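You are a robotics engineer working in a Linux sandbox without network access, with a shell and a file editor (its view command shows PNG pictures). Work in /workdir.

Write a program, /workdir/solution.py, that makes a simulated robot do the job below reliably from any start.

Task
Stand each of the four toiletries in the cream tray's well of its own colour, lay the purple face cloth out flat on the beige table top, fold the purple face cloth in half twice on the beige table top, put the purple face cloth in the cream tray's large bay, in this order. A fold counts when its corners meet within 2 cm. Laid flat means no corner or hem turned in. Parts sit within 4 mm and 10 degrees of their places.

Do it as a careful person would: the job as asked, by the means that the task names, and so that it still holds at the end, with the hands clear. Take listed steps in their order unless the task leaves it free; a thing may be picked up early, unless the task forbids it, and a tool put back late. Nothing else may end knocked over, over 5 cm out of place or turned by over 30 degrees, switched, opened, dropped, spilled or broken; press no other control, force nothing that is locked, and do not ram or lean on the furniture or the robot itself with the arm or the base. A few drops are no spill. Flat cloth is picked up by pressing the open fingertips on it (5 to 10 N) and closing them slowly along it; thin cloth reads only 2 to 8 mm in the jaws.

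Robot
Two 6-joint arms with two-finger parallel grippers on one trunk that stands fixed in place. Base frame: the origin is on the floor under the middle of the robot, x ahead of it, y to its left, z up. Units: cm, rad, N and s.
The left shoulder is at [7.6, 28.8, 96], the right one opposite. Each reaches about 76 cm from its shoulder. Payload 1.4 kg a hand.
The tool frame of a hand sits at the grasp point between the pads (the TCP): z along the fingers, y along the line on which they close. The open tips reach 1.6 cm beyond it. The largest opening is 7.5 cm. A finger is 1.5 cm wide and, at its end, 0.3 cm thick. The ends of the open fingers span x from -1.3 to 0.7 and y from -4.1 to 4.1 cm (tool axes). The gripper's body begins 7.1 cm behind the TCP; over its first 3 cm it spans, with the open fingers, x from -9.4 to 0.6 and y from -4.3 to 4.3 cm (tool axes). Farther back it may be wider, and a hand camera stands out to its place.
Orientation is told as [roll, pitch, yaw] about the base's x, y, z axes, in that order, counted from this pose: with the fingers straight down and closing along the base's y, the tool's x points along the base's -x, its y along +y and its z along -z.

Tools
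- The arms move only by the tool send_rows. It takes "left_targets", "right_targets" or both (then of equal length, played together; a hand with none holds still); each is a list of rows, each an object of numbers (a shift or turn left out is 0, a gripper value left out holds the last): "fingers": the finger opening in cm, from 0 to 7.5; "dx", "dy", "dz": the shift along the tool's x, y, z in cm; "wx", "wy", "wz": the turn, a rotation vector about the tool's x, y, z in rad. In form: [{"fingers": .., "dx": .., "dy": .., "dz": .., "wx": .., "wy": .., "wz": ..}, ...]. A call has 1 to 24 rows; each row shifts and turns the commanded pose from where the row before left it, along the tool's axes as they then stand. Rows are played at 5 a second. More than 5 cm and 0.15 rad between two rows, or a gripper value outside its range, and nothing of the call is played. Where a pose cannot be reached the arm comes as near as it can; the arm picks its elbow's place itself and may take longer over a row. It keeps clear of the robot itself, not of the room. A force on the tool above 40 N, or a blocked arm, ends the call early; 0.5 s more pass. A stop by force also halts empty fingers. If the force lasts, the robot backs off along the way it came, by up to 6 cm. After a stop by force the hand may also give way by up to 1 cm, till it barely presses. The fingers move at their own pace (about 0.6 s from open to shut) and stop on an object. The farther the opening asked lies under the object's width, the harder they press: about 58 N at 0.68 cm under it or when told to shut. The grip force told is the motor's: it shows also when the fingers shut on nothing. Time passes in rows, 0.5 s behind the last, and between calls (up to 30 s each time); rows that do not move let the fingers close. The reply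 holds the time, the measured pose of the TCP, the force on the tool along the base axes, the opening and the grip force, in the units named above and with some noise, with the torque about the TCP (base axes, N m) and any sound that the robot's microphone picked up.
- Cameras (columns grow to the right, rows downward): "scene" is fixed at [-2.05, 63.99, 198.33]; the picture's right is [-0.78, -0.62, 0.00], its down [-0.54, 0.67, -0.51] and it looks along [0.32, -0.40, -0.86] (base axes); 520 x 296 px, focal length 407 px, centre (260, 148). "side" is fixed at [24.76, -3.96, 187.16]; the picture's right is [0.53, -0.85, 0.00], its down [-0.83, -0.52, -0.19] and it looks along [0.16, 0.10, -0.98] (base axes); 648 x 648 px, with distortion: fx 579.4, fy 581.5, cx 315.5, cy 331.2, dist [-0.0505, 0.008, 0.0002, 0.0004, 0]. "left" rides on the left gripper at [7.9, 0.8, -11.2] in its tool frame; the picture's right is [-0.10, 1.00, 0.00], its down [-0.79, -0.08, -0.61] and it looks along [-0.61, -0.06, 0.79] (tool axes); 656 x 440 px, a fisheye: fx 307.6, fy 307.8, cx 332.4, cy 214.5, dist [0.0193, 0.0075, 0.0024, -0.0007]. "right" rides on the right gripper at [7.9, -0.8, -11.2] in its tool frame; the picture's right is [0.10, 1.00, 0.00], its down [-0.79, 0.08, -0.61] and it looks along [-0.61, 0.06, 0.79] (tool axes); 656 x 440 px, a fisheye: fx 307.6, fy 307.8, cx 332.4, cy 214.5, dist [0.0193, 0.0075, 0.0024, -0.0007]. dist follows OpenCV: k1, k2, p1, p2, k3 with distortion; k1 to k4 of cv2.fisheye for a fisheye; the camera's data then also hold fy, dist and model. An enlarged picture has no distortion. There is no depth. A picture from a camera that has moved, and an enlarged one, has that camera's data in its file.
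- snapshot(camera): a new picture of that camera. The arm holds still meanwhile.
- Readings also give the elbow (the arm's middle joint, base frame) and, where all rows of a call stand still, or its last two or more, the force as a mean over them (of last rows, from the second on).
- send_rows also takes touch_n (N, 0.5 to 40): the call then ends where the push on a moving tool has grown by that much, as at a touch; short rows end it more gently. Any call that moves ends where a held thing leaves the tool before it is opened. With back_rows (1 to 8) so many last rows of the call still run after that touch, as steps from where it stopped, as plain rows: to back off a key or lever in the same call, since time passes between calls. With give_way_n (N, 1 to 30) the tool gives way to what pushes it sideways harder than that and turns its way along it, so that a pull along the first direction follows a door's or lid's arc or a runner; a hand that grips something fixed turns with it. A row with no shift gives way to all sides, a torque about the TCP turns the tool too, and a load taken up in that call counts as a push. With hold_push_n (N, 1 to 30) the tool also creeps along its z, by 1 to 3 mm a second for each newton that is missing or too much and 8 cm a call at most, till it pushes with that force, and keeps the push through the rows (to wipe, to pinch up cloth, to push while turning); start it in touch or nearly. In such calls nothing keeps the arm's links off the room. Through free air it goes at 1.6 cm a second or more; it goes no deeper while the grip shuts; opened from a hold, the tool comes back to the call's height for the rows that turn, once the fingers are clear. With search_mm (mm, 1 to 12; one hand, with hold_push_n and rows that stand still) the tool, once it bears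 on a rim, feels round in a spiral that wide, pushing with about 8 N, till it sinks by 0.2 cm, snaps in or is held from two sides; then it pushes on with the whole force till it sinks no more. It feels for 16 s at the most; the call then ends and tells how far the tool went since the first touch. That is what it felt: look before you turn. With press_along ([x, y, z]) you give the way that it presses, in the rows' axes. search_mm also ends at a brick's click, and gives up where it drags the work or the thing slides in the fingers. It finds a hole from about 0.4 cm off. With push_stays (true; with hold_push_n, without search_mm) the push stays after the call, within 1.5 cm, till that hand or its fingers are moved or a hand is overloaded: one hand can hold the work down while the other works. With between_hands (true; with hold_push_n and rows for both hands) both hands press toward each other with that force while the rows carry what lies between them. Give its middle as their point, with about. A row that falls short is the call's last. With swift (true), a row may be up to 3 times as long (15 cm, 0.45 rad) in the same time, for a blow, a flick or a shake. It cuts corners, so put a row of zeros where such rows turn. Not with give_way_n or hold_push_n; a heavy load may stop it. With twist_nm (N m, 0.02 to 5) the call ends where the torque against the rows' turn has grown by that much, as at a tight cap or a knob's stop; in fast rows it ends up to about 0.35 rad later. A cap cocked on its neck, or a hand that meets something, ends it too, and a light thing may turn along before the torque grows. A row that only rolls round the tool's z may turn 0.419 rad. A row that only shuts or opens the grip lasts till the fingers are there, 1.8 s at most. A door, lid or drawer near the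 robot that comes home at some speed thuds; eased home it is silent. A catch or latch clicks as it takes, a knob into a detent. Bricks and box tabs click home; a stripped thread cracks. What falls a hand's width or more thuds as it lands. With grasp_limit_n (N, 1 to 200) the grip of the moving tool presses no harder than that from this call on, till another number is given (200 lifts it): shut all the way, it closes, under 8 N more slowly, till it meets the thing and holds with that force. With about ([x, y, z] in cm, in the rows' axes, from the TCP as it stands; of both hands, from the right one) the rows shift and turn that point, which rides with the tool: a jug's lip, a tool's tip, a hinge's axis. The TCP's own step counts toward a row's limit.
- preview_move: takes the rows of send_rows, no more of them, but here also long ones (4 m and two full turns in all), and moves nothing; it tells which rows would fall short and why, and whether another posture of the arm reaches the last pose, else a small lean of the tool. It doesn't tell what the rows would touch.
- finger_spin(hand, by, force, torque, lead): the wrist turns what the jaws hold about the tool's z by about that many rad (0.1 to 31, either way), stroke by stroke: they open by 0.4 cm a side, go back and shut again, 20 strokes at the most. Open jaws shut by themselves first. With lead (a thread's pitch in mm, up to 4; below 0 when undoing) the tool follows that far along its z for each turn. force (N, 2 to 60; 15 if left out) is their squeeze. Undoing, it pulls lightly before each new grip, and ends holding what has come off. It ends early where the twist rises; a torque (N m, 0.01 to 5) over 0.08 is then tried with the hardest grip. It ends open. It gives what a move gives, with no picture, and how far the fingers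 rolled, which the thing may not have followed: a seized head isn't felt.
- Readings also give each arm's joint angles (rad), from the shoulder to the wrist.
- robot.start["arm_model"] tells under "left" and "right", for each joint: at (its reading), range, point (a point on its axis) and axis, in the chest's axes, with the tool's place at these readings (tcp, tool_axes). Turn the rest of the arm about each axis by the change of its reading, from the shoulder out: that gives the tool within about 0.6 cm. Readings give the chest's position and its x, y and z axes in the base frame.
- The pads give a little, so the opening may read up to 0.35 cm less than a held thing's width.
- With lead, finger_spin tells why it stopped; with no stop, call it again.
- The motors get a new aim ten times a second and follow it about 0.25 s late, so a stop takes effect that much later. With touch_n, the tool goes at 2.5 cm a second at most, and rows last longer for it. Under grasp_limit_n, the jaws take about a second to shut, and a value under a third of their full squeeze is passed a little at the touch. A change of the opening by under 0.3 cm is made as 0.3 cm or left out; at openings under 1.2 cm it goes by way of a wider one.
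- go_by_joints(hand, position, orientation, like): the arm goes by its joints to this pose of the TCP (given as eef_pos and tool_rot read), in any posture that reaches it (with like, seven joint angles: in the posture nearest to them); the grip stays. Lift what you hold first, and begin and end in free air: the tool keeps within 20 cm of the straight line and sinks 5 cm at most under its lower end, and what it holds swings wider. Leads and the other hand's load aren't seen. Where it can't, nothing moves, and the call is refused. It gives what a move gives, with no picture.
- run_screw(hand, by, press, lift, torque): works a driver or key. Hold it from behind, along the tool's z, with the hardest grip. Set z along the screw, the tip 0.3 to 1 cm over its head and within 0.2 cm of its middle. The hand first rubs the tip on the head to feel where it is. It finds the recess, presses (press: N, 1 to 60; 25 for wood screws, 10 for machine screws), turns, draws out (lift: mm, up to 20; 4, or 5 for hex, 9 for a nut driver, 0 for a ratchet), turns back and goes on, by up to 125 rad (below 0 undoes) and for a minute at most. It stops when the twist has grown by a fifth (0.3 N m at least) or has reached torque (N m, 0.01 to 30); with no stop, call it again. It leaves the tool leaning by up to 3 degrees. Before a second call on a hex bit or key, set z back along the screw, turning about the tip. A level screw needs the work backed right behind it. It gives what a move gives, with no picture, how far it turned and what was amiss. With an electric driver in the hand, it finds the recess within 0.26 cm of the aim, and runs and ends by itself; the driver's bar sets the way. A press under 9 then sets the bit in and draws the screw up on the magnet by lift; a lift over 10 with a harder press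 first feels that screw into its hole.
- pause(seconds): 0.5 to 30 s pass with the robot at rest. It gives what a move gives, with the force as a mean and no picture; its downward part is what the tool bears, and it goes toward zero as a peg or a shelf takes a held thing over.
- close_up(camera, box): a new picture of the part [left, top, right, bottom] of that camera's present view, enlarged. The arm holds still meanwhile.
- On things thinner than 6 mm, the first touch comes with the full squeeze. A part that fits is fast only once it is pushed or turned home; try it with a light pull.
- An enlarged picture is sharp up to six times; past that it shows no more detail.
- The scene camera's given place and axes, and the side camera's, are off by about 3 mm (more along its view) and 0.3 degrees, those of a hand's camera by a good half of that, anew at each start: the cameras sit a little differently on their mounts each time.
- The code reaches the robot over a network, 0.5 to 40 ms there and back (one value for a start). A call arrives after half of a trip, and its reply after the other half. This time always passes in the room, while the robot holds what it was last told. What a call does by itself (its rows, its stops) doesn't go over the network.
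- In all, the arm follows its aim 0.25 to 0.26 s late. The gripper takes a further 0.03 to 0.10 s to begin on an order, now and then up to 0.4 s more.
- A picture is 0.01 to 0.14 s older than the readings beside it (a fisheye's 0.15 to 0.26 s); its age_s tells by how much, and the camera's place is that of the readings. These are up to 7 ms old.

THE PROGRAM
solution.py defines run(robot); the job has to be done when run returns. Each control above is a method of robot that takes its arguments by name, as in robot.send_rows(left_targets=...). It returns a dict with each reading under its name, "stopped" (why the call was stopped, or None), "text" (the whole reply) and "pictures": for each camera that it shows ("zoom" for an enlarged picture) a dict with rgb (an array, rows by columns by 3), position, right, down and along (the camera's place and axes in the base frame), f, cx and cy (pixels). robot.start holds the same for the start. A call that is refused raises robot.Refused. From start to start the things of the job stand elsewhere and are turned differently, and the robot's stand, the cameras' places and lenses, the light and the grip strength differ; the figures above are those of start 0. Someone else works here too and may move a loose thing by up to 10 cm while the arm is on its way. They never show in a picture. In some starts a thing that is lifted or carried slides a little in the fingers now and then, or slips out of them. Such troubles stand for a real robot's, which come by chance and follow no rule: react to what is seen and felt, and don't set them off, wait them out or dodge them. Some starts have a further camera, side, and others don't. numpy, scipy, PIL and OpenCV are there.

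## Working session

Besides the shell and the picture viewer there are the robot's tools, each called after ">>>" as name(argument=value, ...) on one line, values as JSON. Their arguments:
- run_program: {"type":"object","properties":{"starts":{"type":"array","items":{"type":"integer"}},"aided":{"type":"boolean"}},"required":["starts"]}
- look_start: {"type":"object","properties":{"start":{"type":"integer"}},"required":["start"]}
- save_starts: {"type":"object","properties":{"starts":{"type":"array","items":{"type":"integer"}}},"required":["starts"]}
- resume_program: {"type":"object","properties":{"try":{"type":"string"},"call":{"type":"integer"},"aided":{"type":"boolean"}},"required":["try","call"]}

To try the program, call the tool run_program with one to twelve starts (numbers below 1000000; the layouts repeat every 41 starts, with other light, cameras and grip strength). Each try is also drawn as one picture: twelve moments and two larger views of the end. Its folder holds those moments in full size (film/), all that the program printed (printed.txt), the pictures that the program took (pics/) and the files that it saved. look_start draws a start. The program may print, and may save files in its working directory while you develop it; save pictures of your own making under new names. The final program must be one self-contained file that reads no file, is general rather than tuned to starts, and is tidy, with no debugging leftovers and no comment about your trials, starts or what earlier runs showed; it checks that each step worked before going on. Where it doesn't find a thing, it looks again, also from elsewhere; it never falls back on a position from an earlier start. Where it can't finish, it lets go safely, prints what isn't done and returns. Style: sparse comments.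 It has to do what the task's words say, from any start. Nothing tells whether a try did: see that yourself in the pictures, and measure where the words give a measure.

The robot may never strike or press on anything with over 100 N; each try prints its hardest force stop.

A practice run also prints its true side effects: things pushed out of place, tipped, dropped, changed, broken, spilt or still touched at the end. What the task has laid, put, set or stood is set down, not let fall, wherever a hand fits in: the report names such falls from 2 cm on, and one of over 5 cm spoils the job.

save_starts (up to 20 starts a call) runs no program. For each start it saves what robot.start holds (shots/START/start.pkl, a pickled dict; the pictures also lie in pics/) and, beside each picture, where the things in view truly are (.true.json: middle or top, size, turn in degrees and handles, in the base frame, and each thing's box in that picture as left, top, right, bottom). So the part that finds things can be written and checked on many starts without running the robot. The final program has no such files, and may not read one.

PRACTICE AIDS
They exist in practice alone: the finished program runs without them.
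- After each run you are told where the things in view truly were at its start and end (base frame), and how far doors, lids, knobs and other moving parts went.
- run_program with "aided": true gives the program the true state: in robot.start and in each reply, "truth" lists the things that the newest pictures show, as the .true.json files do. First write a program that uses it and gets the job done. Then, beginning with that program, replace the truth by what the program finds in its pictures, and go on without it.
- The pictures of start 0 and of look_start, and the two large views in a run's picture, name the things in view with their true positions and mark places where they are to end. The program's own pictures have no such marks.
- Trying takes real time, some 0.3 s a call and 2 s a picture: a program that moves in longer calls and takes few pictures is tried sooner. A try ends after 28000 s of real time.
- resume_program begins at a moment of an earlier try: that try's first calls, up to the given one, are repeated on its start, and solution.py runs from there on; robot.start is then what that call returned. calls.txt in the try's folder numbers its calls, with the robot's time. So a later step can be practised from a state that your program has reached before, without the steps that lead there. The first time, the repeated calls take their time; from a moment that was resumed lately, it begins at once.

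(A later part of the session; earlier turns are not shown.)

>>> run_program(starts=[0], aided=true)

```text
start 0: the program ran to its end; ended at 6 s after 12 calls; force stops 0; side effects: none; picture: runs/004_start0/film.png
truly, at the start (base frame, cm): cream shower kit tray middle [49.3, 29.2, 75.7], turned -165.0 degrees; shower gel bottle middle [41.4, -29.9, 79.8], turned -83.0 degrees; shampoo bottle middle [40.5, -22.0, 79.3], turned -83.0 degrees; hand cream jar middle [32.5, -22.9, 76.9], turned -83.0 degrees; deodorant stick middle [33.5, -30.8, 78.1], turned -83.0 degrees; purple face cloth middle [67.8, -22.4, 75.9], its own corners [[67.7, -21.0, 74.3], [76.3, -13.6, 74.3], [67.5, -33.0, 74.3], [52.9, -21.9, 74.4]], 36% lying open; beige table top top [64.5, 23.0, 74.0], turned -90.0 degrees; cream tray's large bay top [53.4, 30.3, 74.4], turned -165.0 degrees; glass cleaner spray middle [47.8, -54.0, 99.0], turned -6.0 degrees; glass cleaner trigger middle [44.4, -53.6, 108.2], turned to -0.0 degrees (shut 0.0, open 20.0); descaler spray middle [48.4, -63.5, 99.0], turned 13.0 degrees; descaler trigger middle [45.1, -64.2, 108.2], turned to -0.0 degrees (shut 0.0, open 20.0); red toiletry tray middle [37.0, -26.4, 74.6], turned -83.0 degrees; toilet gel bottle middle [49.7, -73.9, 97.4], turned 15.0 degrees; sanitiser spray middle [60.8, -53.1, 99.0], turned -5.0 degrees; degreaser trigger middle [58.0, -62.6, 108.2], turned to -0.0 degrees (shut 0.0, open 20.0)
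truly, at the end (base frame, cm): cream shower kit tray middle [49.3, 29.2, 75.7], turned -165.0 degrees; shower gel bottle middle [41.4, -29.9, 79.8], turned -83.0 degrees; shampoo bottle middle [40.5, -22.0, 79.3], turned -83.0 degrees; hand cream jar middle [32.5, -22.9, 76.9], turned -83.0 degrees; deodorant stick middle [33.5, -30.8, 78.1], turned -83.0 degrees; purple face cloth middle [67.8, -22.4, 75.9], its own corners [[67.7, -21.0, 74.3], [76.3, -13.6, 74.3], [67.5, -33.0, 74.3], [52.9, -21.9, 74.4]], 36% lying open; beige table top top [64.5, 23.0, 74.0], turned -90.0 degrees; cream tray's large bay top [53.4, 30.3, 74.4], turned -165.0 degrees; glass cleaner spray middle [47.8, -54.0, 99.0], turned -6.0 degrees; glass cleaner trigger middle [44.4, -53.6, 108.2], turned to -0.0 degrees (shut 0.0, open 20.0); descaler spray middle [48.4, -63.5, 99.0], turned 13.0 degrees; descaler trigger middle [45.1, -64.2, 108.2], turned to -0.0 degrees (shut 0.0, open 20.0); red toiletry tray middle [37.0, -26.4, 74.6], turned -83.0 degrees; sanitiser trigger middle [57.4, -52.8, 108.2], turned to -0.0 degrees (shut 0.0, open 20.0); toilet gel bottle middle [49.7, -73.9, 97.4], turned 15.0 degrees; sanitiser spray middle [60.8, -53.1, 99.0], turned -5.0 degrees
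truly, parts that move: glass cleaner trigger turns from 0 (shut) to 20 (open) degrees: -0 at the start, -0 to -0 on the way, -0 at the end; descaler trigger turns from 0 (shut) to 20 (open) degrees: -0 at the start, -0 to -0 on the way, -0 at the end; degreaser trigger turns from 0 (shut) to 20 (open) degrees: -0 at the start, -0 to -0 on the way, -0 at the end; sanitiser trigger turns from 0 (shut) to 20 (open) degrees: -0 at the start, -0 to -0 on the way, -0 at the end
, 30.3, 74.4], 'size': [19.2, 30.8], 'yaw': -165.0}, {'name': 'glass cleaner spray', 'centre': [47.8, -54.0, 99.0], 'size': [9.4, 6.0, 28.0], 'yaw': -6.0, 'tilt': 0, 'foot_top_z': [85.0, 113.0]}, {'name': 'glass cleaner trigger', 'centre': [44.4, -53.6, 108.2], 'handles': [[43.8, -53.6, 107.0]], 'moves': 'turns', 'axis': [-0.11, -0.99, 0.0], 'pivot': [45.1, -53.7, 110.6], 'now': -0.0, 'shut_open': [0.0, 20.0]}, {'name': 'descaler spray', 'centre': [48.4, -63.5, 99.0], 'size': [9.4, 6.0, 28.0], 'yaw': 13.0, 'tilt': 0, 'foot_top_z': [85.0, 113.0]}, {'name': 'descaler trigger', 'centre': [45.1, -64.2, 108.2], 'handles': [[44.6, -64.4, 107.0]], 'moves': 'turns', 'axis': [0.23, -0.97, 0.0], 'pivot': [45.8, -64.1, 110.6], 'now': -0.0, 'shut_open': [0.0, 20.0]}, {'name': 'red toiletry tray', 'centre': [37.0, -26.4, 74.6], 'size': [16.0, 16.0, 1.2], 'yaw': -83.0, 'tilt': 0, 'foot_top_z': [74.0, 75.2]}, {'name': 'toilet gel bottle', 'centre': [49.7, -73.9, 97.4], 'size': [8.8, 5.1, 24.7], 'yaw': 15.0, 'tilt': 0, 'foot_top_z': [85.0, 109.7]}, {'name': 'sanitiser spray', 'centre': [60.8, -53.1, 99.0], 'size': [9.4, 6.0, 28.0], 'yaw': -5.0, 'tilt': 0, 'foot_top_z': [85.0, 113.0]}, {'name': 'degreaser trigger', 'centre': [58.0, -62.6, 108.2], 'handles': [[57.4, -62.6, 107.0]], 'moves': 'turns', 'axis': [0.0, -1.0,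 0.0], 'pivot': [58.7, -62.6, 110.6], 'now': -0.0, 'shut_open': [0.0, 20.0]}], 'pictures': {}}
11.011481046676636 ['left'] taken
13.699429750442505 [] time_s: 5.8
left_eef_pos: [18.2, 8.52, 100.88]
left_tool_rot: [-0.006, -0.002, -0.005]
left_contact_force: [0.6, -0.6, 0.7]
left_mean force: [1.15, -1.23, 0.88]
left_moment: [-0.04, 0.03, -0.05]
left_opening: 7.51
left_grip_force: 0.1
left_joint angles: [0.911, -0.003, 0.0, 1.714, 1.424, 1.569, 0.908]
left_elbow: [7.19, 28.5, 122.41]
right_eef_pos: [25.07, -47.6, 95.84]
right_tool_rot: [-0.012, -0.002, -0.004]
right_contact_force: [0.2, -0.4, 0.0]
right_mean force: [0.01, -0.09, 0.2]
right_moment: [-0.03, 0.01, 0.01]
right_opening: 7.51
right_grip_force: 0.0
right_joint angles: [-0.639, 0.077, 0.0, 1.831, 1.225, 1.58, -0.637]
right_elbow: [9.18, -32.39, 122.28]
chest position: [-0.01, -0.0, 95.99]
chest axes: [[1.0, 0.0, 0.0], [0.0, 1.0, 0.0], [0.0, 0.0, 1.0]]
{'position': array([ 10.28,   9.39, 112.11]), 'right': array([ 0.1025,  0.9947, -0.0048]), 'down': array([ 0.7851, -0.0779,  0.6145]), 'along': array([ 0.6108, -0.0668, -0.7889]), 'f': 698.2, 'cx': 334.5, 'cy': 340.3, 'age_s': 0.193, 'rgb': (656, 656, 3)}
```

```bash
cd /workdir; ls -R runs; cat runs/004_start0/calls.txt; grep -v "^\[{" runs/004_start0/printed.txt | cut -c1-700 | grep -v -e chest -e right_ -e moment -e grip_force -e elbow
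```

```text
runs:
004_start0

runs/004_start0:
calls.txt
film
film.png
pics
printed.txt
solution.py

runs/004_start0/film:
00_0s.png
01_0s.png
02_0s.png
03_6s.png
04_6s.png
05_6s.png
06_6s.png
07_6s.png
08_6s.png
09_6s.png
10_6s.png
11_6s.png

runs/004_start0/pics:
000_left.json
000_left.png
000_right.json
000_right.png
000_scene.json
000_scene.png
000_side.json
000_side.png
001_zoom.json
001_zoom.png
002_zoom.json
002_zoom.png
003_zoom.json
003_zoom.png
004_zoom.json
004_zoom.png
010_left.json
010_left.png
013_zoom.json
013_zoom.png
1 0.1 s close_up
2 0.1 s close_up
3 0.1 s close_up
4 0.1 s close_up
5 1.1 s send_rows
6 1.9 s send_rows
7 2.8 s send_rows
8 4.3 s send_rows
9 4.3 s preview_move
10 4.3 s snapshot
11 5.8 s pause
12 5.8 s close_up
/workdir/runs/004_start0 ['.link', 'solution.py', 'printed.txt', 'pics'] 3.13.15 (main, Aug  5 2026, 12:25:43) [GCC 15.3.0] 2
['Refused', 'start']
1.863422155380249 {'position': array([ 24.76,  -3.96, 187.16]), 'right': array([ 0.5341, -0.8454,  0.    ]), 'down': array([-0.8293, -0.5239, -0.1946]), 'along': array([ 0.1645,  0.1039, -0.9809]), 'f': 1915.5, 'cx': -329.6, 'cy': 401.7, 'age_s': 0.119, 'rgb': (648, 648, 3)}
3.31 times; it has an f, cx and cy of its own
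1.432112216949463 {'position': array([ 24.76,  -3.96, 187.16]), 'right': array([ 0.5341, -0.8454,  0.    ]), 'down': array([-0.8293, -0.5239, -0.1946]), 'along': array([ 0.1645,  0.1039, -0.9809]), 'f': 2621.3, 'cx': -287.4, 'cy': -236.9, 'age_s': 0.082, 'rgb': (648, 648, 3)}
4.52 times; it has an f, cx and cy of its own
0.6872491836547852 {'position': array([ -2.05,  63.99, 198.33]), 'right': array([-0.7814, -0.624 ,  0.    ]), 'down': array([-0.5376,  0.6732, -0.5078]), 'along': array([ 0.3169, -0.3968, -0.8615]), 'f': 1228.2, 'cx': 266.0, 'cy': 404.7, 'age_s': 0.072, 'rgb': (296, 520, 3)}
3.02 times; it has an f, cx and cy of its own
0.6751251220703125 {'position': array([ -2.05,  63.99, 198.33]), 'right': array([-0.7814, -0.624 ,  0.    ]), 'down': array([-0.5376,  0.6732, -0.5078]), 'along': array([ 0.3169, -0.3968, -0.8615]), 'f': 1671.7, 'cx': -15.4, 'cy': 353.6, 'age_s': 0.092, 'rgb': (296, 520, 3)}
4.11 times; it has an f, cx and cy of its own
1.9187085628509521 [] time_s: 1.1
left_eef_pos: [32.12, 8.47, 101.32]
left_tool_rot: [-0.002, -0.003, -0.004]
left_contact_force: [-3.3, 3.2, -2.5]
left_opening: 7.51
left_joint angles: [0.614, 0.414, 0.0, 1.192, 1.534, 1.571, 0.611]
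left hand out of reach, approached as far as the arm can: row 2 (row 2: joint 4 at its end (1 is at the shoulder); short by 0.9 cm and 0.0 rad)
left joints allow a turn about the tool's z of: [0.175, -1.396]
3.626814842224121 [] time_s: 1.9
left_eef_pos: [33.07, 8.41, 101.02]
left_tool_rot: [-0.005, -0.007, -0.003]
left_contact_force: [-7.1, 2.8, -4.6]
left_opening: 7.51
left_joint angles: [0.602, 0.442, 0.0, 1.162, 1.529, 1.571, 0.599]
left hand out of reach, approached as far as the arm can: row 1 (row 1: joint 4 at its end (1 is at the shoulder); short by 2.0 cm and 0.0 rad)
left joints allow a turn about the tool's z of: [0.175, -1.396]
5.332033395767212 [] time_s: 2.8
left_eef_pos: [33.07, 8.39, 101.04]
left_tool_rot: [-0.005, -0.007, -0.003]
left_contact_force: [-1.2, 0.5, -0.6]
left_mean force: [-1.72, 0.45, -1.21]
left_opening: 7.51
left_joint angles: [0.602, 0.442, 0.0, 1.162, 1.529, 1.571, 0.599]
left joints allow a turn about the tool's z of: [0.175, -1.396]
8.355446100234985 [] time_s: 4.3
left_eef_pos: [18.21, 8.49, 100.91]
left_tool_rot: [-0.007, -0.004, -0.005]
left_contact_force: [4.1, -4.3, 3.1]
left_opening: 7.51
left_joint angles: [0.913, -0.003, 0.0, 1.714, 1.424, 1.569, 0.908]
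left joints allow a turn about the tool's z of: [3.142, -1.047]
{'stopped': None, 'text': 'left hand would fall short: row 1, 2, 3 (row 1: joint 4 at its end (1 is at the shoulder); short by 14.0 cm and 0.0 rad; no clear posture reaches the last pose from here)', 'left hand would fall short': 'row 1, 2, 3 (row 1: joint 4 at its end (1 is at the shoulder); short by 14.0 cm and 0.0 rad; no clear posture reaches the last pose from here)', 'truth': [{'name': 'cream shower kit tray', 'centre': [49.3, 29.2, 75.7], 'size': [29.0, 32.0, 3.5], 'yaw': -165.0, 'tilt': 0, 'foot_top_z': [74.0, 77.5]}, {'name': 'shower gel bottle', 'centre': [41.4, -29.9, 79.8], 'size': [4.2, 4.2, 10.9], 'yaw': -83.0, 'tilt': 0, 'foot_top_z': [74.4, 85.3]}, {'name': 'shampoo bottle', 
11.011481046676636 ['left'] taken
13.699429750442505 [] time_s: 5.8
left_eef_pos: [18.2, 8.52, 100.88]
left_tool_rot: [-0.006, -0.002, -0.005]
left_contact_force: [0.6, -0.6, 0.7]
left_mean force: [1.15, -1.23, 0.88]
left_opening: 7.51
left_joint angles: [0.911, -0.003, 0.0, 1.714, 1.424, 1.569, 0.908]
{'position': array([ 10.28,   9.39, 112.11]), 'right': array([ 0.1025,  0.9947, -0.0048]), 'down': array([ 0.7851, -0.0779,  0.6145]), 'along': array([ 0.6108, -0.0668, -0.7889]), 'f': 698.2, 'cx': 334.5, 'cy': 340.3, 'age_s': 0.193, 'rgb': (656, 656, 3)}
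```

View /workdir/runs/004_start0/film.png

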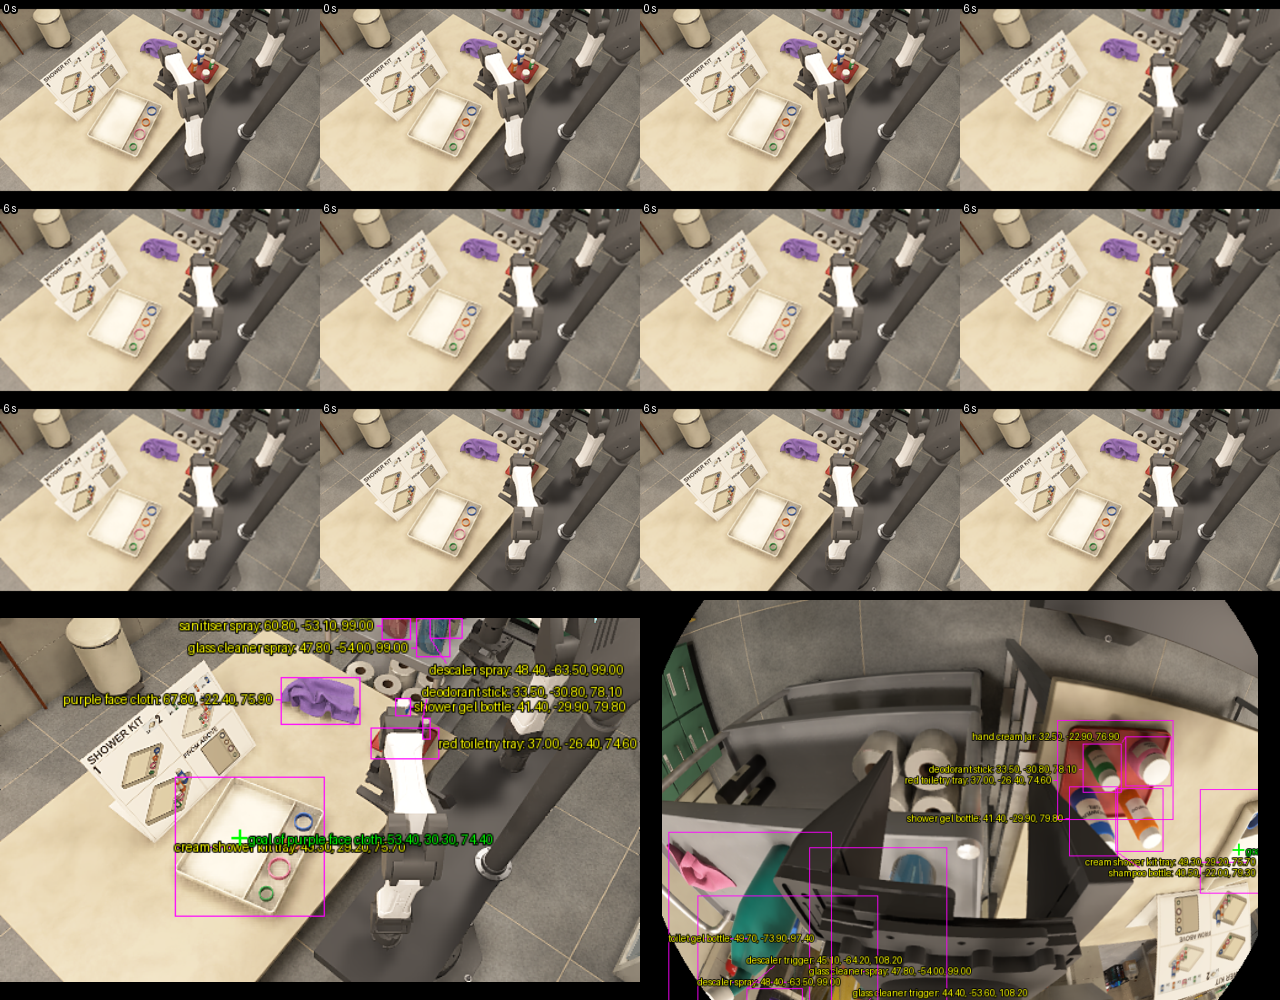

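```bash
cd /workdir; python3 -c "
import cv2,numpy as np
a=[cv2.imread(f'runs/004_start0/pics/{n}.png') for n in ['001_zoom','002_zoom','010_left','013_zoom']]
o=np.zeros((1312,1312,3),np.uint8)
for k,i in enumerate(a): o[k//2*656:k//2*656+i.shape[0],k%2*656:k%2*656+i.shape[1]]=i
cv2.imwrite('view/m.png',o)"
```

```text
(no output)
```

View /workdir/view/m.png

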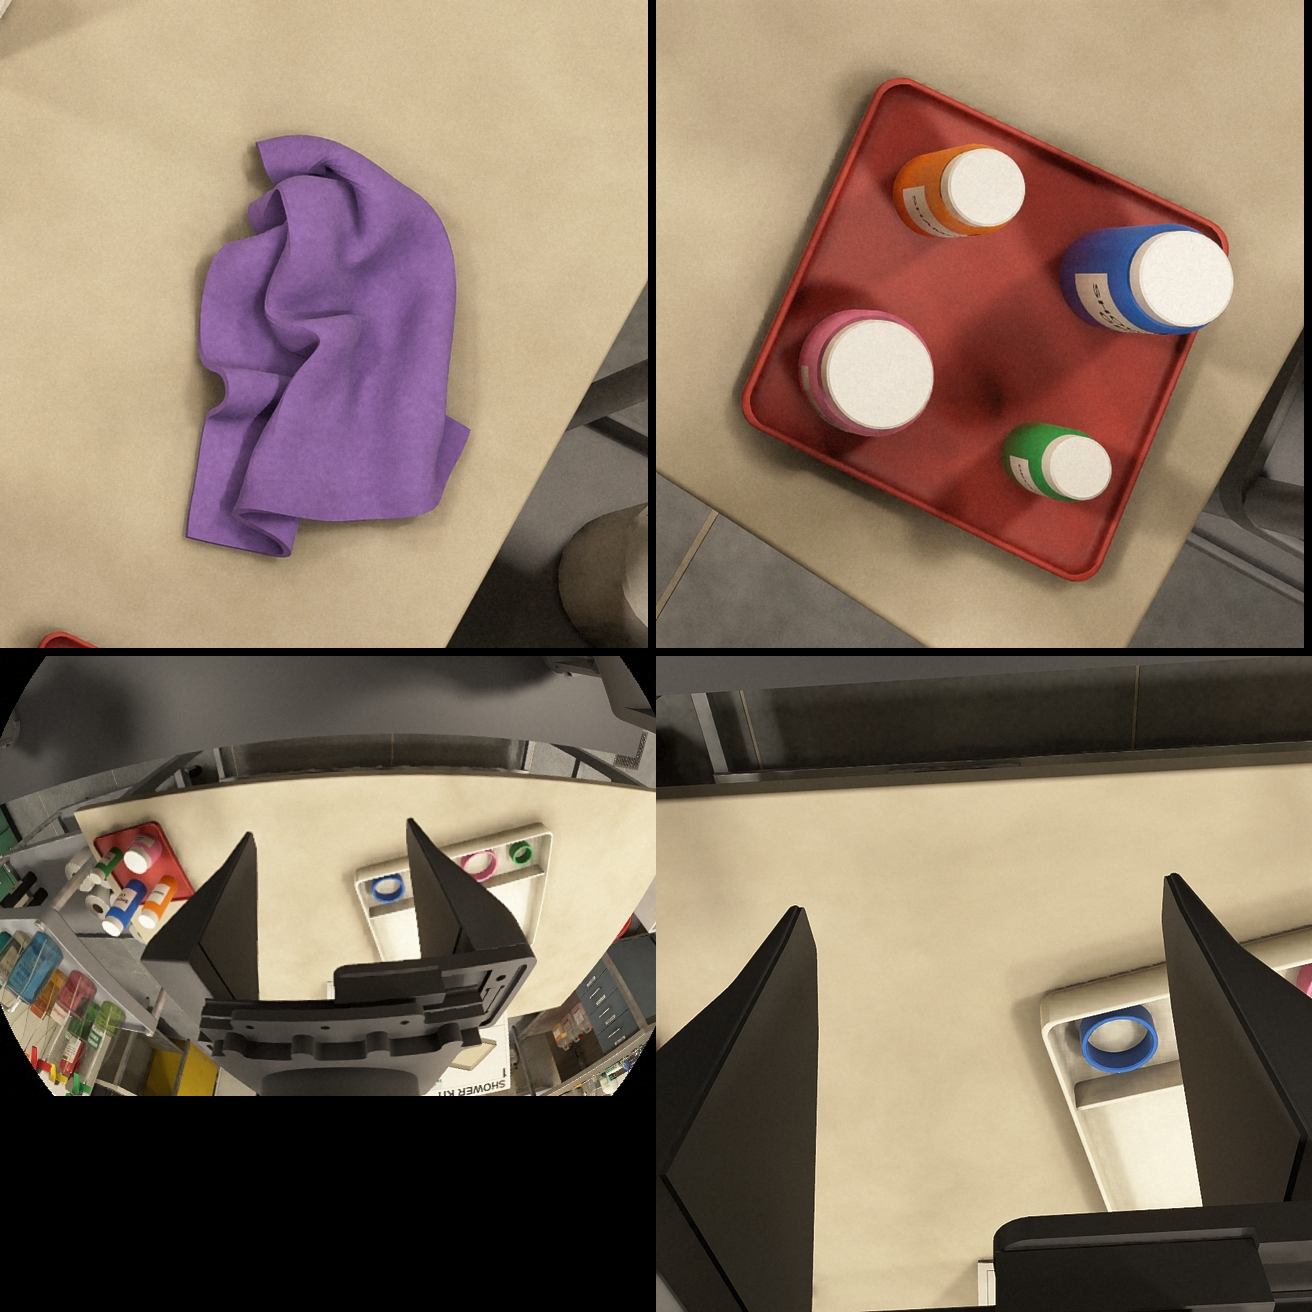

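```bash
cd /workdir; cat > dev/kin0.py <<'E'
import pickle,numpy as np
from scipy.spatial.transform import Rotation as Rot
d=pickle.load(open('shots/0/start.pkl','rb'))
R0=np.diag([-1.,1,-1])
def rot(a,t):
    x,y,z=a;K=np.array([[0,-z,y],[z,0,-x],[-y,x,0]]);return np.eye(3)+np.sin(t)*K+(1-np.cos(t))*K@K
class Kin:
    def __init__(s,m,chest):
        I=[0,1,3,4,5,6]
        s.at=np.array(m['at'])[I];s.rng=np.array(m['range'])[I];s.pt=np.array(m['point'])[I]+chest;s.ax=np.array(m['axis'])[I]
        s.ax/=np.linalg.norm(s.ax,axis=1)[:,None]
        s.p=np.array(m['tcp'])+chest;s.R=np.array(m['tool_axes']).T
    def fk(s,q):
        R=np.eye(3);t=np.zeros(3);P=[];A=[]
        for i in range(6):
            P.append(R@s.pt[i]+t);A.append(R@s.ax[i])
            r=rot(s.ax[i],q[i]-s.at[i]);t=t+R@(s.pt[i]-r@s.pt[i]);R=R@r
        return R@s.p+t,R@s.R,np.array(P),np.array(A)
    def ik(s,p,R,q):
        q=q.copy()
        for it in range(40):
            pp,RR,P,A=s.fk(q)
            e=np.r_[p-pp,20*Rot.from_matrix(R@RR.T).as_rotvec()]
            if np.abs(e).max()<0.01:break
            J=np.r_[np.cross(A,pp-P).T,20*A.T]
            dq=np.linalg.solve(J.T@J+0.5*np.eye(6),J.T@e)
            q=q+dq*min(1,0.5/np.abs(dq).max())
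        ok=np.abs(e).max()<0.05
        return q,(min((q-s.rng[:,0]).min(),(s.rng[:,1]-q).min()) if ok else -9)
if __name__=='__main__':
    K={h:Kin(d['arm_model'][h],np.array([0,0,96.])) for h in ('left','right')}
    for h in K:
        k=K[h]
        q=np.array([0,0,np.pi/2,0,np.pi/2,0.]);p,R,P,A=k.fk(q);print(h,p.round(2),R.round(3),P.round(2),A.round(3),sep='\n')
        q=np.array([0,0,np.pi/2,np.pi/2,np.pi/2,0.]);p,R,P,A=k.fk(q);print(h,p.round(2),R.round(3),P.round(2),A.round(3),sep='\n')
    k=K['left']
    for pitch in (20,0,-15,-30,-45,-60,-90):
        print('pitch',pitch)
        for z in range(74,135,5):
            row=''
            for r in range(10,85,3):
                R=rot([0,1,0],np.radians(pitch))@R0
                q,m=k.ik(np.array([6+r,30,z]),R,np.array([0,.5,1.4,1,1.57,0]))
                row+='#' if m>0.05 else '.'
            print(z,row)
E
python3 dev/kin0.py
```

```text
left
[ 56.53  30.   124.01]
[[ 0. -0.  1.]
 [-0.  1.  0.]
 [-1. -0.  0.]]
[[  6.    30.    91.91]
 [  7.99  30.    96.  ]
 [  8.    30.   122.4 ]
 [ 32.49  30.   128.41]
 [ 39.9   30.01 132.36]
 [ 43.42  30.   128.41]]
[[ 0.  0. -1.]
 [-0.  1.  0.]
 [-0.  1.  0.]
 [-0.  1. -0.]
 [-0. -0.  1.]
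 [-1. -0. -0.]]
left
[ 28.1   30.   104.37]
[[-1. -0.  0.]
 [-0.  1.  0.]
 [-0.  0. -1.]]
[[  6.    30.    91.91]
 [  7.99  30.    96.  ]
 [  8.    30.   122.4 ]
 [ 32.49  30.   128.41]
 [ 36.45  30.01 121.  ]
 [ 32.5   30.   117.48]]
[[ 0.  0. -1.]
 [-0.  1.  0.]
 [-0.  1.  0.]
 [-0.  1. -0.]
 [ 1.  0.  0.]
 [-0. -0.  1.]]
right
[ 56.53 -30.   124.  ]
[[ 0.  0.  1.]
 [ 0.  1. -0.]
 [-1.  0.  0.]]
[[  6.   -30.    91.91]
 [  8.   -30.    96.  ]
 [  8.   -30.   122.4 ]
 [ 32.5  -30.   128.4 ]
 [ 39.9  -29.99 132.35]
 [ 43.43 -30.   128.4 ]]
[[ 0.  0.  1.]
 [-0.  1.  0.]
 [-0.  1.  0.]
 [-0.  1.  0.]
 [ 0.  0. -1.]
 [ 1. -0.  0.]]
right
[ 28.1  -30.   104.37]
[[-1.  0.  0.]
 [ 0.  1. -0.]
 [-0. -0. -1.]]
[[  6.   -30.    91.91]
 [  8.   -30.    96.  ]
 [  8.   -30.   122.4 ]
 [ 32.5  -30.   128.4 ]
 [ 36.45 -29.99 121.  ]
 [ 32.5  -30.   117.47]]
[[ 0.  0.  1.]
 [-0.  1.  0.]
 [-0.  1.  0.]
 [-0.  1.  0.]
 [-1. -0. -0.]
 [ 0. -0. -1.]]
pitch 20
74 ###########..............
79 ##########...............
84 #########................
89 ########.................
94 ######...................
99 .........................
104 .........................
109 .........................
114 .........................
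119 .........................
124 .........................
129 .........................
134 .........................
pitch 0
74 ##############...........
79 #############............
84 #############............
89 ############.............
94 ###########..............
99 #########................
104 .........................
109 .........................
114 .........................
119 .........................
124 .........................
129 .........................
134 .........................
pitch -15
74 ..##############.........
79 .###############.........
84 ###############..........
89 ###############..........
94 ##############...........
99 #############............
104 .##########..............
109 .........................
114 .........................
119 .........................
124 .........................
129 .........................
134 .........................
pitch -30
74 ....##############.......
79 ...###############.......
84 #################........
89 #################........
94 ################.........
99 ###############..........
104 ##############...........
109 .############............
114 ....######...............
119 .........................
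124 .........................
129 .........................
134 .........................
pitch -45
74 ......##############.....
79 ......##############.....
84 ....###############......
89 .##################......
94 ###################......
99 ##################.......
104 #################........
109 ################.........
114 .#############...........
119 ...#########.............
124 .........................
129 .........................
134 .........................
pitch -60
74 .........############....
79 .......##############....
84 .......##############....
89 .....################....
94 ...##################....
99 ..##################.....
104 ###################......
109 ##################.......
114 #################........
119 ###############..........
124 .############............
129 .....#####...............
134 .........................
pitch -90
74 .................#####...
79 ................#######..
84 ...............########..
89 ..............#########..
94 .........##############..
99 ........###############..
104 .....##################..
109 ....##################...
114 ..###################....
119 ####################.....
124 ###################......
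129 ##################.......
134 ################.........
```

```bash
cd /workdir; cat > dev/cam0.py <<'E'
import numpy as np,cv2,pickle,json,glob
def project(c,P):
    d=np.asarray(P,float)-c['position'];x,y,z=d@c['right'],d@c['down'],d@c['along']
    m=c.get('model');f=c['f'];fy=c.get('fy',f)
    if m=='fisheye':
        r=np.hypot(x,y)+1e-9;t=np.arctan2(r,z);k=c['dist'];t2=t*t
        s=t*(1+t2*(k[0]+t2*(k[1]+t2*(k[2]+t2*k[3]))))/r;a,b=x*s,y*s
    else:
        z=np.maximum(z,1e-3);a,b=x/z,y/z
        if m=='radial':
            k=c['dist'];r2=a*a+b*b;s=1+r2*(k[0]+r2*(k[1]+r2*k[4]))
            a,b=a*s+2*k[2]*a*b+k[3]*(r2+2*a*a),b*s+k[2]*(r2+2*b*b)+2*k[3]*a*b
    return np.stack([c['cx']+f*a,c['cy']+fy*b],-1)
def top(c,x0,x1,y0,y1,z,s):
    X,Y=np.meshgrid(np.arange(x1,x0,-1/s),np.arange(y1,y0,-1/s),indexing='ij')
    uv=project(c,np.stack([X,Y,np.full_like(X,z)],-1)).astype(np.float32)
    return cv2.remap(c['rgb'],uv[...,0],uv[...,1],cv2.INTER_LINEAR)
def load(s):
    d=pickle.load(open(f'/workdir/shots/{s}/start.pkl','rb'));T={}
    for f in glob.glob(f'/workdir/shots/{s}/pics/*.true.json'):
        for t in json.load(open(f))['things']: T[t['name']]=t
    return d,T
E
cat > dev/maps.py <<'E'
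import sys;sys.path.insert(0,'dev')
from cam0 import *
ims=[];names=set();D=[]
for s in range(41):
    d,T=load(s);names|=set(T)
    c=np.array(T['purple face cloth']['own_corners']);D.append([np.linalg.norm(c[i]-c[(i+1)%4]) for i in range(4)]+[np.linalg.norm(c[0]-c[2]),np.linalg.norm(c[1]-c[3])])
    im=top(d['pictures']['side'],5,100,-50,80,74,2.4)[:,:,::-1].copy()
    P=lambda x,y:(int((80-y)*2.4),int((100-x)*2.4))
    for y in (30,-30):
        cv2.circle(im,P(6,y),int(62*2.4),(0,0,255),1)
    for p in c: cv2.circle(im,P(*p[:2]),2,(0,255,255),-1)
    cv2.putText(im,str(s),(5,20),0,0.7,(0,0,255),2);ims.append(im)
print(names);print(np.max(D,0))
ims.append(ims[0]*0)
cv2.imwrite('view/m.png',np.vstack([np.hstack(ims[i:i+6]) for i in range(0,42,6)]))
E
python3 dev/maps.py
```

```text
{'glass cleaner spray', 'leaflet', 'hand cream jar', 'sanitiser spray', 'descaler spray', 'sanitiser trigger', 'red toiletry tray', 'degreaser trigger', 'purple face cloth', 'toilet gel bottle', 'shower gel bottle', 'shampoo bottle', 'deodorant stick', 'glass cleaner trigger', 'descaler trigger', 'degreaser spray', "cream tray's large bay", 'cream shower kit tray', 'beige table top'}
[12.57815567 25.30138336 23.22627822 16.56592889 15.45056633 27.06769292]
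```

View /workdir/view/m.png

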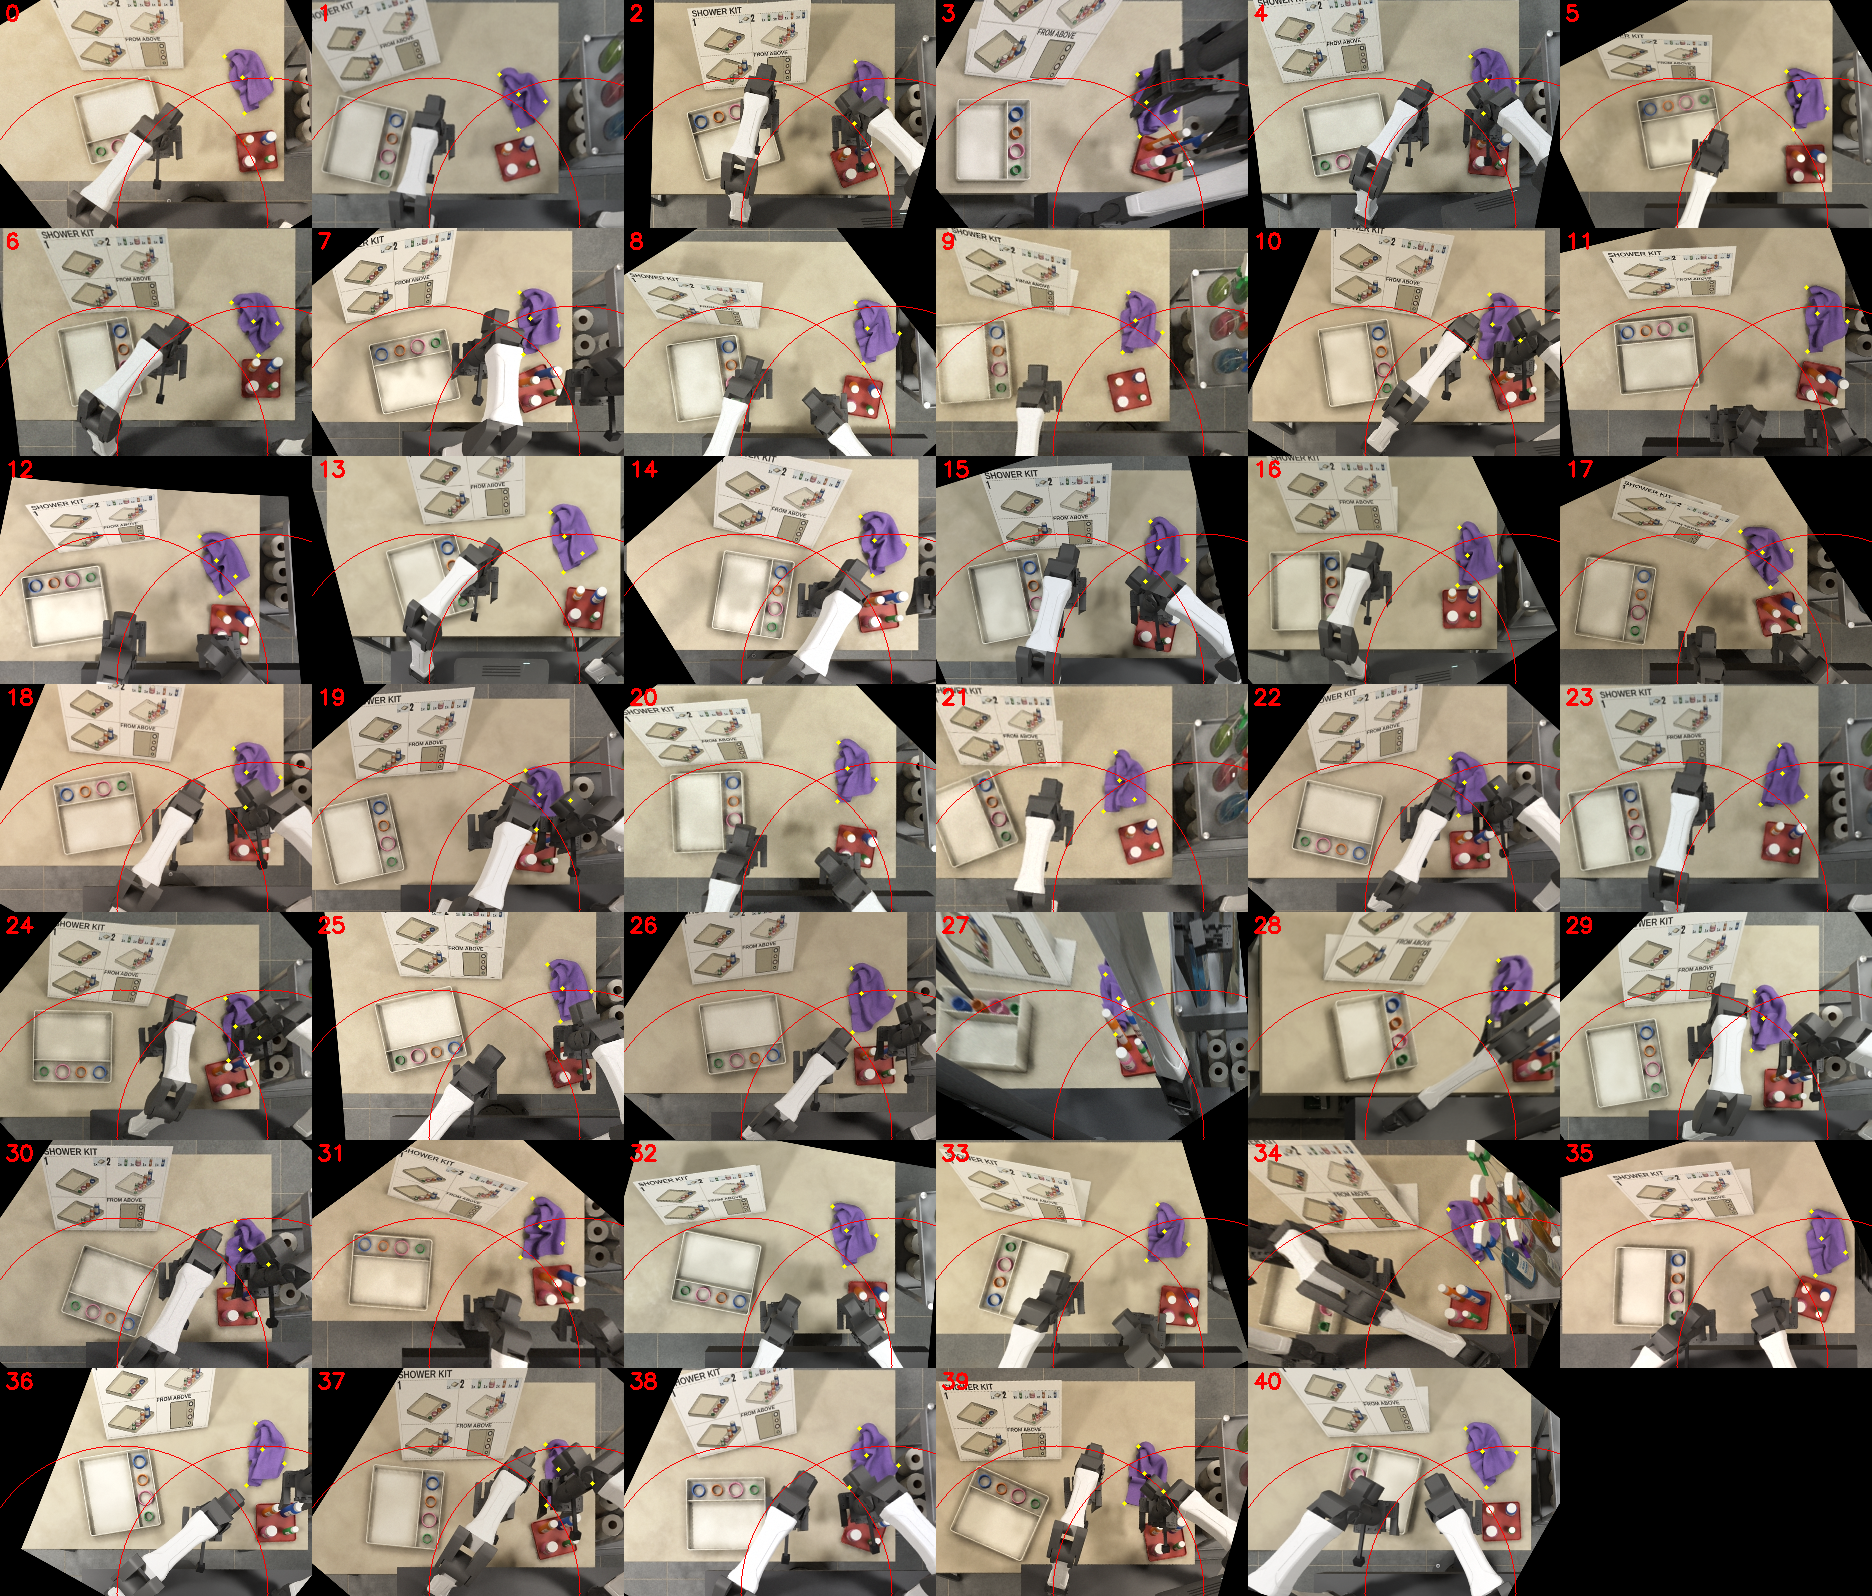

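```bash
cd /workdir; python3 - <<'E'
import sys;sys.path.insert(0,'dev')
from cam0 import *
for s in range(60):
    d,T=load(s)
    if 'leaflet' in T: print(s,T['leaflet'],T['cream shower kit tray']['centre'])
E
mkdir -p src; cat > src/base.py <<'E'
import math

import cv2
import numpy as np
from scipy import ndimage
from scipy.optimize import least_squares
from scipy.spatial.transform import Rotation

DOWN = np.diag([-1.0, 1.0, -1.0])
UP = np.array([0.0, 0.0, 1.0])


def unit(v):
    v = np.asarray(v, float)
    return v / (np.linalg.norm(v) + 1e-12)


def turn(vec):
    return Rotation.from_rotvec(vec).as_matrix()


def rotvec(R):
    return Rotation.from_matrix(R).as_rotvec()


def about(axis, angle):
    x, y, z = axis
    K = np.array([[0, -z, y], [z, 0, -x], [-y, x, 0]])
    return np.eye(3) + math.sin(angle) * K + (1 - math.cos(angle)) * K @ K


def tool(yaw, lean=0.0, roll=0.0):
    """Fingers down, leaning by `lean` toward the heading `yaw` and by `roll` to its left."""
    return about((0, 0, 1), yaw) @ about((0, 1, 0), -lean) @ about((1, 0, 0), roll) @ DOWN


def project(c, P):
    d = np.asarray(P, float) - c['position']
    x, y, z = d @ c['right'], d @ c['down'], d @ c['along']
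    if c.get('model') == 'fisheye':
        r = np.hypot(x, y) + 1e-9
        t, k = np.arctan2(r, z), c['dist']
        t2 = t * t
        s = t * (1 + t2 * (k[0] + t2 * (k[1] + t2 * (k[2] + t2 * k[3])))) / r
        a, b = x * s, y * s
    else:
        z = np.maximum(z, 1e-3)
        a, b = x / z, y / z
        if c.get('model') == 'radial':
            k, r2 = c['dist'], np.minimum(a * a + b * b, 2.0)
            s = 1 + r2 * (k[0] + r2 * (k[1] + r2 * k[4]))
            a, b = (a * s + 2 * k[2] * a * b + k[3] * (r2 + 2 * a * a),
                    b * s + k[2] * (r2 + 2 * b * b) + 2 * k[3] * a * b)
    return np.stack([c['cx'] + c['f'] * a, c['cy'] + c.get('fy', c['f']) * b], -1)


class Kinematics:
    JOINTS = [0, 1, 3, 4, 5, 6]

    def __init__(self, model, chest):
        j = self.JOINTS
        self.at, self.range = np.array(model['at'])[j], np.array(model['range'])[j]
        self.point = np.array(model['point'])[j] + chest
        self.axis = np.array([unit(a) for a in np.array(model['axis'])[j]])
        self.tcp = np.array(model['tcp']) + chest
        self.axes = Rotation.from_matrix(np.array(model['tool_axes']).T).as_matrix()
        self.base = self.point[0][:2]

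    def forward(self, q):
        R, t, points, axes = np.eye(3), np.zeros(3), [], []
        for p, a, angle in zip(self.point, self.axis, q - self.at):
            points.append(R @ p + t)
            axes.append(R @ a)
            r = about(a, angle)
            t = t + R @ (p - r @ p)
            R = R @ r
        return R @ self.tcp + t, R @ self.axes, np.array(points), np.array(axes)

    def inverse(self, p, R, q):
        q = np.array(q, float)
        for _ in range(40):
            pp, RR, points, axes = self.forward(q)
            e = np.r_[p - pp, 20 * rotvec(R @ RR.T)]
            if np.abs(e).max() < 0.02:
                return q, min((q - self.range[:, 0]).min(), (self.range[:, 1] - q).min())
            J = np.r_[np.cross(axes, pp - points).T, 20 * axes.T]
            dq = np.linalg.solve(J.T @ J + 0.3 * np.eye(6), J.T @ e)
            q = q + dq * min(1, 0.5 / (np.abs(dq).max() + 1e-9))
        return q, -9.0


class Arm:
    def __init__(self, name, start):
        self.name = name
        self.kin = Kinematics(start['arm_model'][name], np.array(start['chest position']))
        self.read(start)
        self.aim = (self.p, self.R)

    def read(self, r):
        n = self.name
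        self.p = np.array(r[n + '_eef_pos'], float)
        self.R = Rotation.from_euler('xyz', r[n + '_tool_rot']).as_matrix() @ DOWN
        self.q = np.array(r[n + '_joint angles'])[Kinematics.JOINTS]
        self.opening = r[n + '_opening']
        self.force = np.array(r.get(n + '_mean force', r[n + '_contact_force']))


def rows_between(a, b, n):
    (p0, R0), (p1, R1) = a, b
    w = rotvec(R0.T @ R1) / n
    rows, R = [], R0
    for _ in range(n):
        d = R.T @ (p1 - p0) / n
        rows.append(dict(zip(('dx', 'dy', 'dz', 'wx', 'wy', 'wz'), map(float, np.r_[d, w]))))
        R = R @ turn(w)
    return rows


class Bot:
    def __init__(self, robot):
        self.robot = robot
        self.arms = {n: Arm(n, robot.start) for n in ('left', 'right')}
        self.last = robot.start

    def take(self, r):
        self.last = r
        for a in self.arms.values():
            a.read(r)
        return r

    def move(self, step=4.5, spin=0.14, fingers=None, rest=0, **kw):
        goals = {n: kw.pop(n) for n in ('left', 'right') if n in kw}
        n = 1
        for name, (p, R) in goals.items():
            p0, R0 = self.arms[name].aim
            n = max(n, math.ceil(np.linalg.norm(p - p0) / step), math.ceil(np.linalg.norm(rotvec(R0.T @ R)) / spin))
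        rows = {name: rows_between(self.arms[name].aim, (np.array(g[0], float), g[1]), n) + [{} for _ in range(rest)] for name, g in goals.items()}
        if fingers is not None:
            for r in rows.values():
                r[0]['fingers'] = fingers
        for i in range(0, n + rest, 24):
            r = self.take(self.robot.send_rows(**{name + '_targets': v[i:i + 24] for name, v in rows.items()}, **kw))
            short = [k for k in r if 'out of reach' in k]
            if r['stopped'] or short:
                print('STOP', r['stopped'], [(k, r[k]) for k in short])
                for name in goals:
                    self.arms[name].aim = (self.arms[name].p, self.arms[name].R)
                return False
        for name, g in goals.items():
            self.arms[name].aim = (np.array(g[0], float), g[1])
        return True
E
cat > src/exp1.py <<'E'
import pickle,time
def run(robot):
    b=Bot(robot); s=robot.start
    T={t['name']:t for t in s['truth']}
    log=[]
    def zoom(cam,p,w):
        c=s['pictures'][cam];u,v=project(c,p);r=c['f']*w/np.linalg.norm(np.array(p)-c['position'])
        H,W=c['rgb'].shape[:2]
        return robot.close_up(camera=cam,box=[int(max(0,u-r)),int(max(0,v-r)),int(min(W,u+r)),int(min(H,v+r))])['pictures']['zoom']
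    D=np.radians
    tray=np.array(T['cream shower kit tray']['centre']);bay=np.array(T["cream tray's large bay"]['top'])
    wells=tray+unit((tray-bay)*[1,1,0])*10
    caps=np.mean([T[n]['centre'] for n in ('shower gel bottle','shampoo bottle','hand cream jar','deodorant stick')],0)
    L,R=b.arms['left'],b.arms['right']
    b.move(left=(np.array([25,5,98.]),tool(D(-40),D(10))),right=(np.array([22,-30,98.]),tool(0,D(10))))
    log.append(dict(kind='zoom',pic=zoom('side',tray,20)))
    log.append(dict(kind='zoom',pic=zoom('side',wells,14)))
    log.append(dict(kind='zoom',pic=zoom('side',tray+[35,-5,10],20)))
    t0=time.time()
    for off,z,yaw,lean,roll in [((8,0),98,0,0,0),((8,0),98,0,20,0),((0,0),98,0,40,0),((8,0),90,0,0,0),((8,0),90,40,0,0),((8,0),90,-40,0,0),((8,0),92,-80,0,0),((8,8),92,0,15,20),((8,-8),92,0,15,-20),((15,0),100,0,20,0),((5,0),106,0,30,0),((8,0),98,0,0,0)]:
        g={}
        for a,c in ((L,wells),(R,caps)):
            p=np.array([c[0]+off[0],c[1]+off[1],z+(2 if a is R else 0)])
            Rt=tool(D(yaw),D(lean),D(roll))
            q,m=a.kin.inverse(p,Rt,a.q)
            if m>0.03: g[a.name]=(p,Rt)
        if not g: continue
        b.move(rest=1,**g)
        for n in g:
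            a=b.arms[n]
            print(n,'aim',g[n][0].round(1),'err',(a.p-g[n][0]).round(2),np.degrees(rotvec(a.R@g[n][1].T)).round(2),'F',a.force,'fk',(a.kin.forward(a.q)[0]-a.p).round(2),b.last['time_s'],round(time.time()-t0))
            r=robot.snapshot(camera=n)
            log.append(dict(kind=n,pic=r['pictures'][n],p=a.p,R=a.R,q=a.q,aim=g[n],truth=r['truth']))
    pickle.dump(dict(log=log,start=s),open('log.pkl','wb'))
E
cat src/base.py src/exp1.py > solution.py
```

```text
2 {'name': 'leaflet', 'centre': [74.0, 26.1, 87.3], 'size': [42.0, 19.3, 26.5], 'yaw': -85.0, 'tilt': 0, 'foot_top_z': [74.0, 100.5], 'box': [244, 238, 540, 443]} [42.5, 34.0, 75.7]
8 {'name': 'leaflet', 'centre': [69.8, 44.1, 87.3], 'size': [42.0, 19.3, 26.5], 'yaw': -96.0, 'tilt': 0, 'foot_top_z': [74.0, 100.5], 'box': [359, 244, 640, 469]} [37.8, 44.5, 75.7]
15 {'name': 'leaflet', 'centre': [71.3, 30.6, 87.3], 'size': [42.0, 19.3, 26.5], 'yaw': -87.0, 'tilt': 0, 'foot_top_z': [74.0, 100.5], 'box': [262, 267, 574, 472]} [40.1, 48.5, 75.7]
24 {'name': 'leaflet', 'centre': [71.8, 38.5, 87.3], 'size': [42.0, 19.3, 26.5], 'yaw': -95.0, 'tilt': 0, 'foot_top_z': [74.0, 100.5], 'box': [309, 262, 586, 466]} [42.9, 50.1, 75.7]
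29 {'name': 'leaflet', 'centre': [71.3, 33.0, 87.3], 'size': [42.0, 19.3, 26.5], 'yaw': -85.0, 'tilt': 0, 'foot_top_z': [74.0, 100.5], 'box': [266, 266, 559, 459]} [36.1, 52.0, 75.7]
34 {'name': 'leaflet', 'centre': [71.8, 29.4, 87.3], 'size': [42.0, 19.3, 26.5], 'yaw': -88.0, 'tilt': 0, 'foot_top_z': [74.0, 100.5], 'box': [258, 208, 523, 412]} [35.6, 52.6, 75.7]
37 {'name': 'leaflet', 'centre': [71.6, 21.7, 87.3], 'size': [42.0, 19.3, 26.5], 'yaw': -89.0, 'tilt': 0, 'foot_top_z': [74.0, 100.5], 'box': [298, 237, 591, 450]} [41.3, 41.0, 75.7]
44 {'name': 'leaflet', 'centre': [75.7, 46.2, 87.3], 'size': [42.0, 19.3, 26.5], 'yaw': -97.0, 'tilt': 0, 'foot_top_z': [74.0, 100.5], 'box': [269, 263, 535, 463]} [39.9, 57.6, 75.7]
53 {'name': 'leaflet', 'centre': [72.2, 35.8, 87.3], 'size': [42.0, 19.3, 26.5], 'yaw': -82.0, 'tilt': 0, 'foot_top_z': [74.0, 100.5], 'box': [292, 257, 588, 468]} [37.9, 51.9, 75.7]
56 {'name': 'leaflet', 'centre': [71.3, 30.6, 87.3], 'size': [42.0, 19.3, 26.5], 'yaw': -87.0, 'tilt': 0, 'foot_top_z': [74.0, 100.5], 'box': [247, 248, 576, 468]} [40.1, 48.5, 75.7]
```

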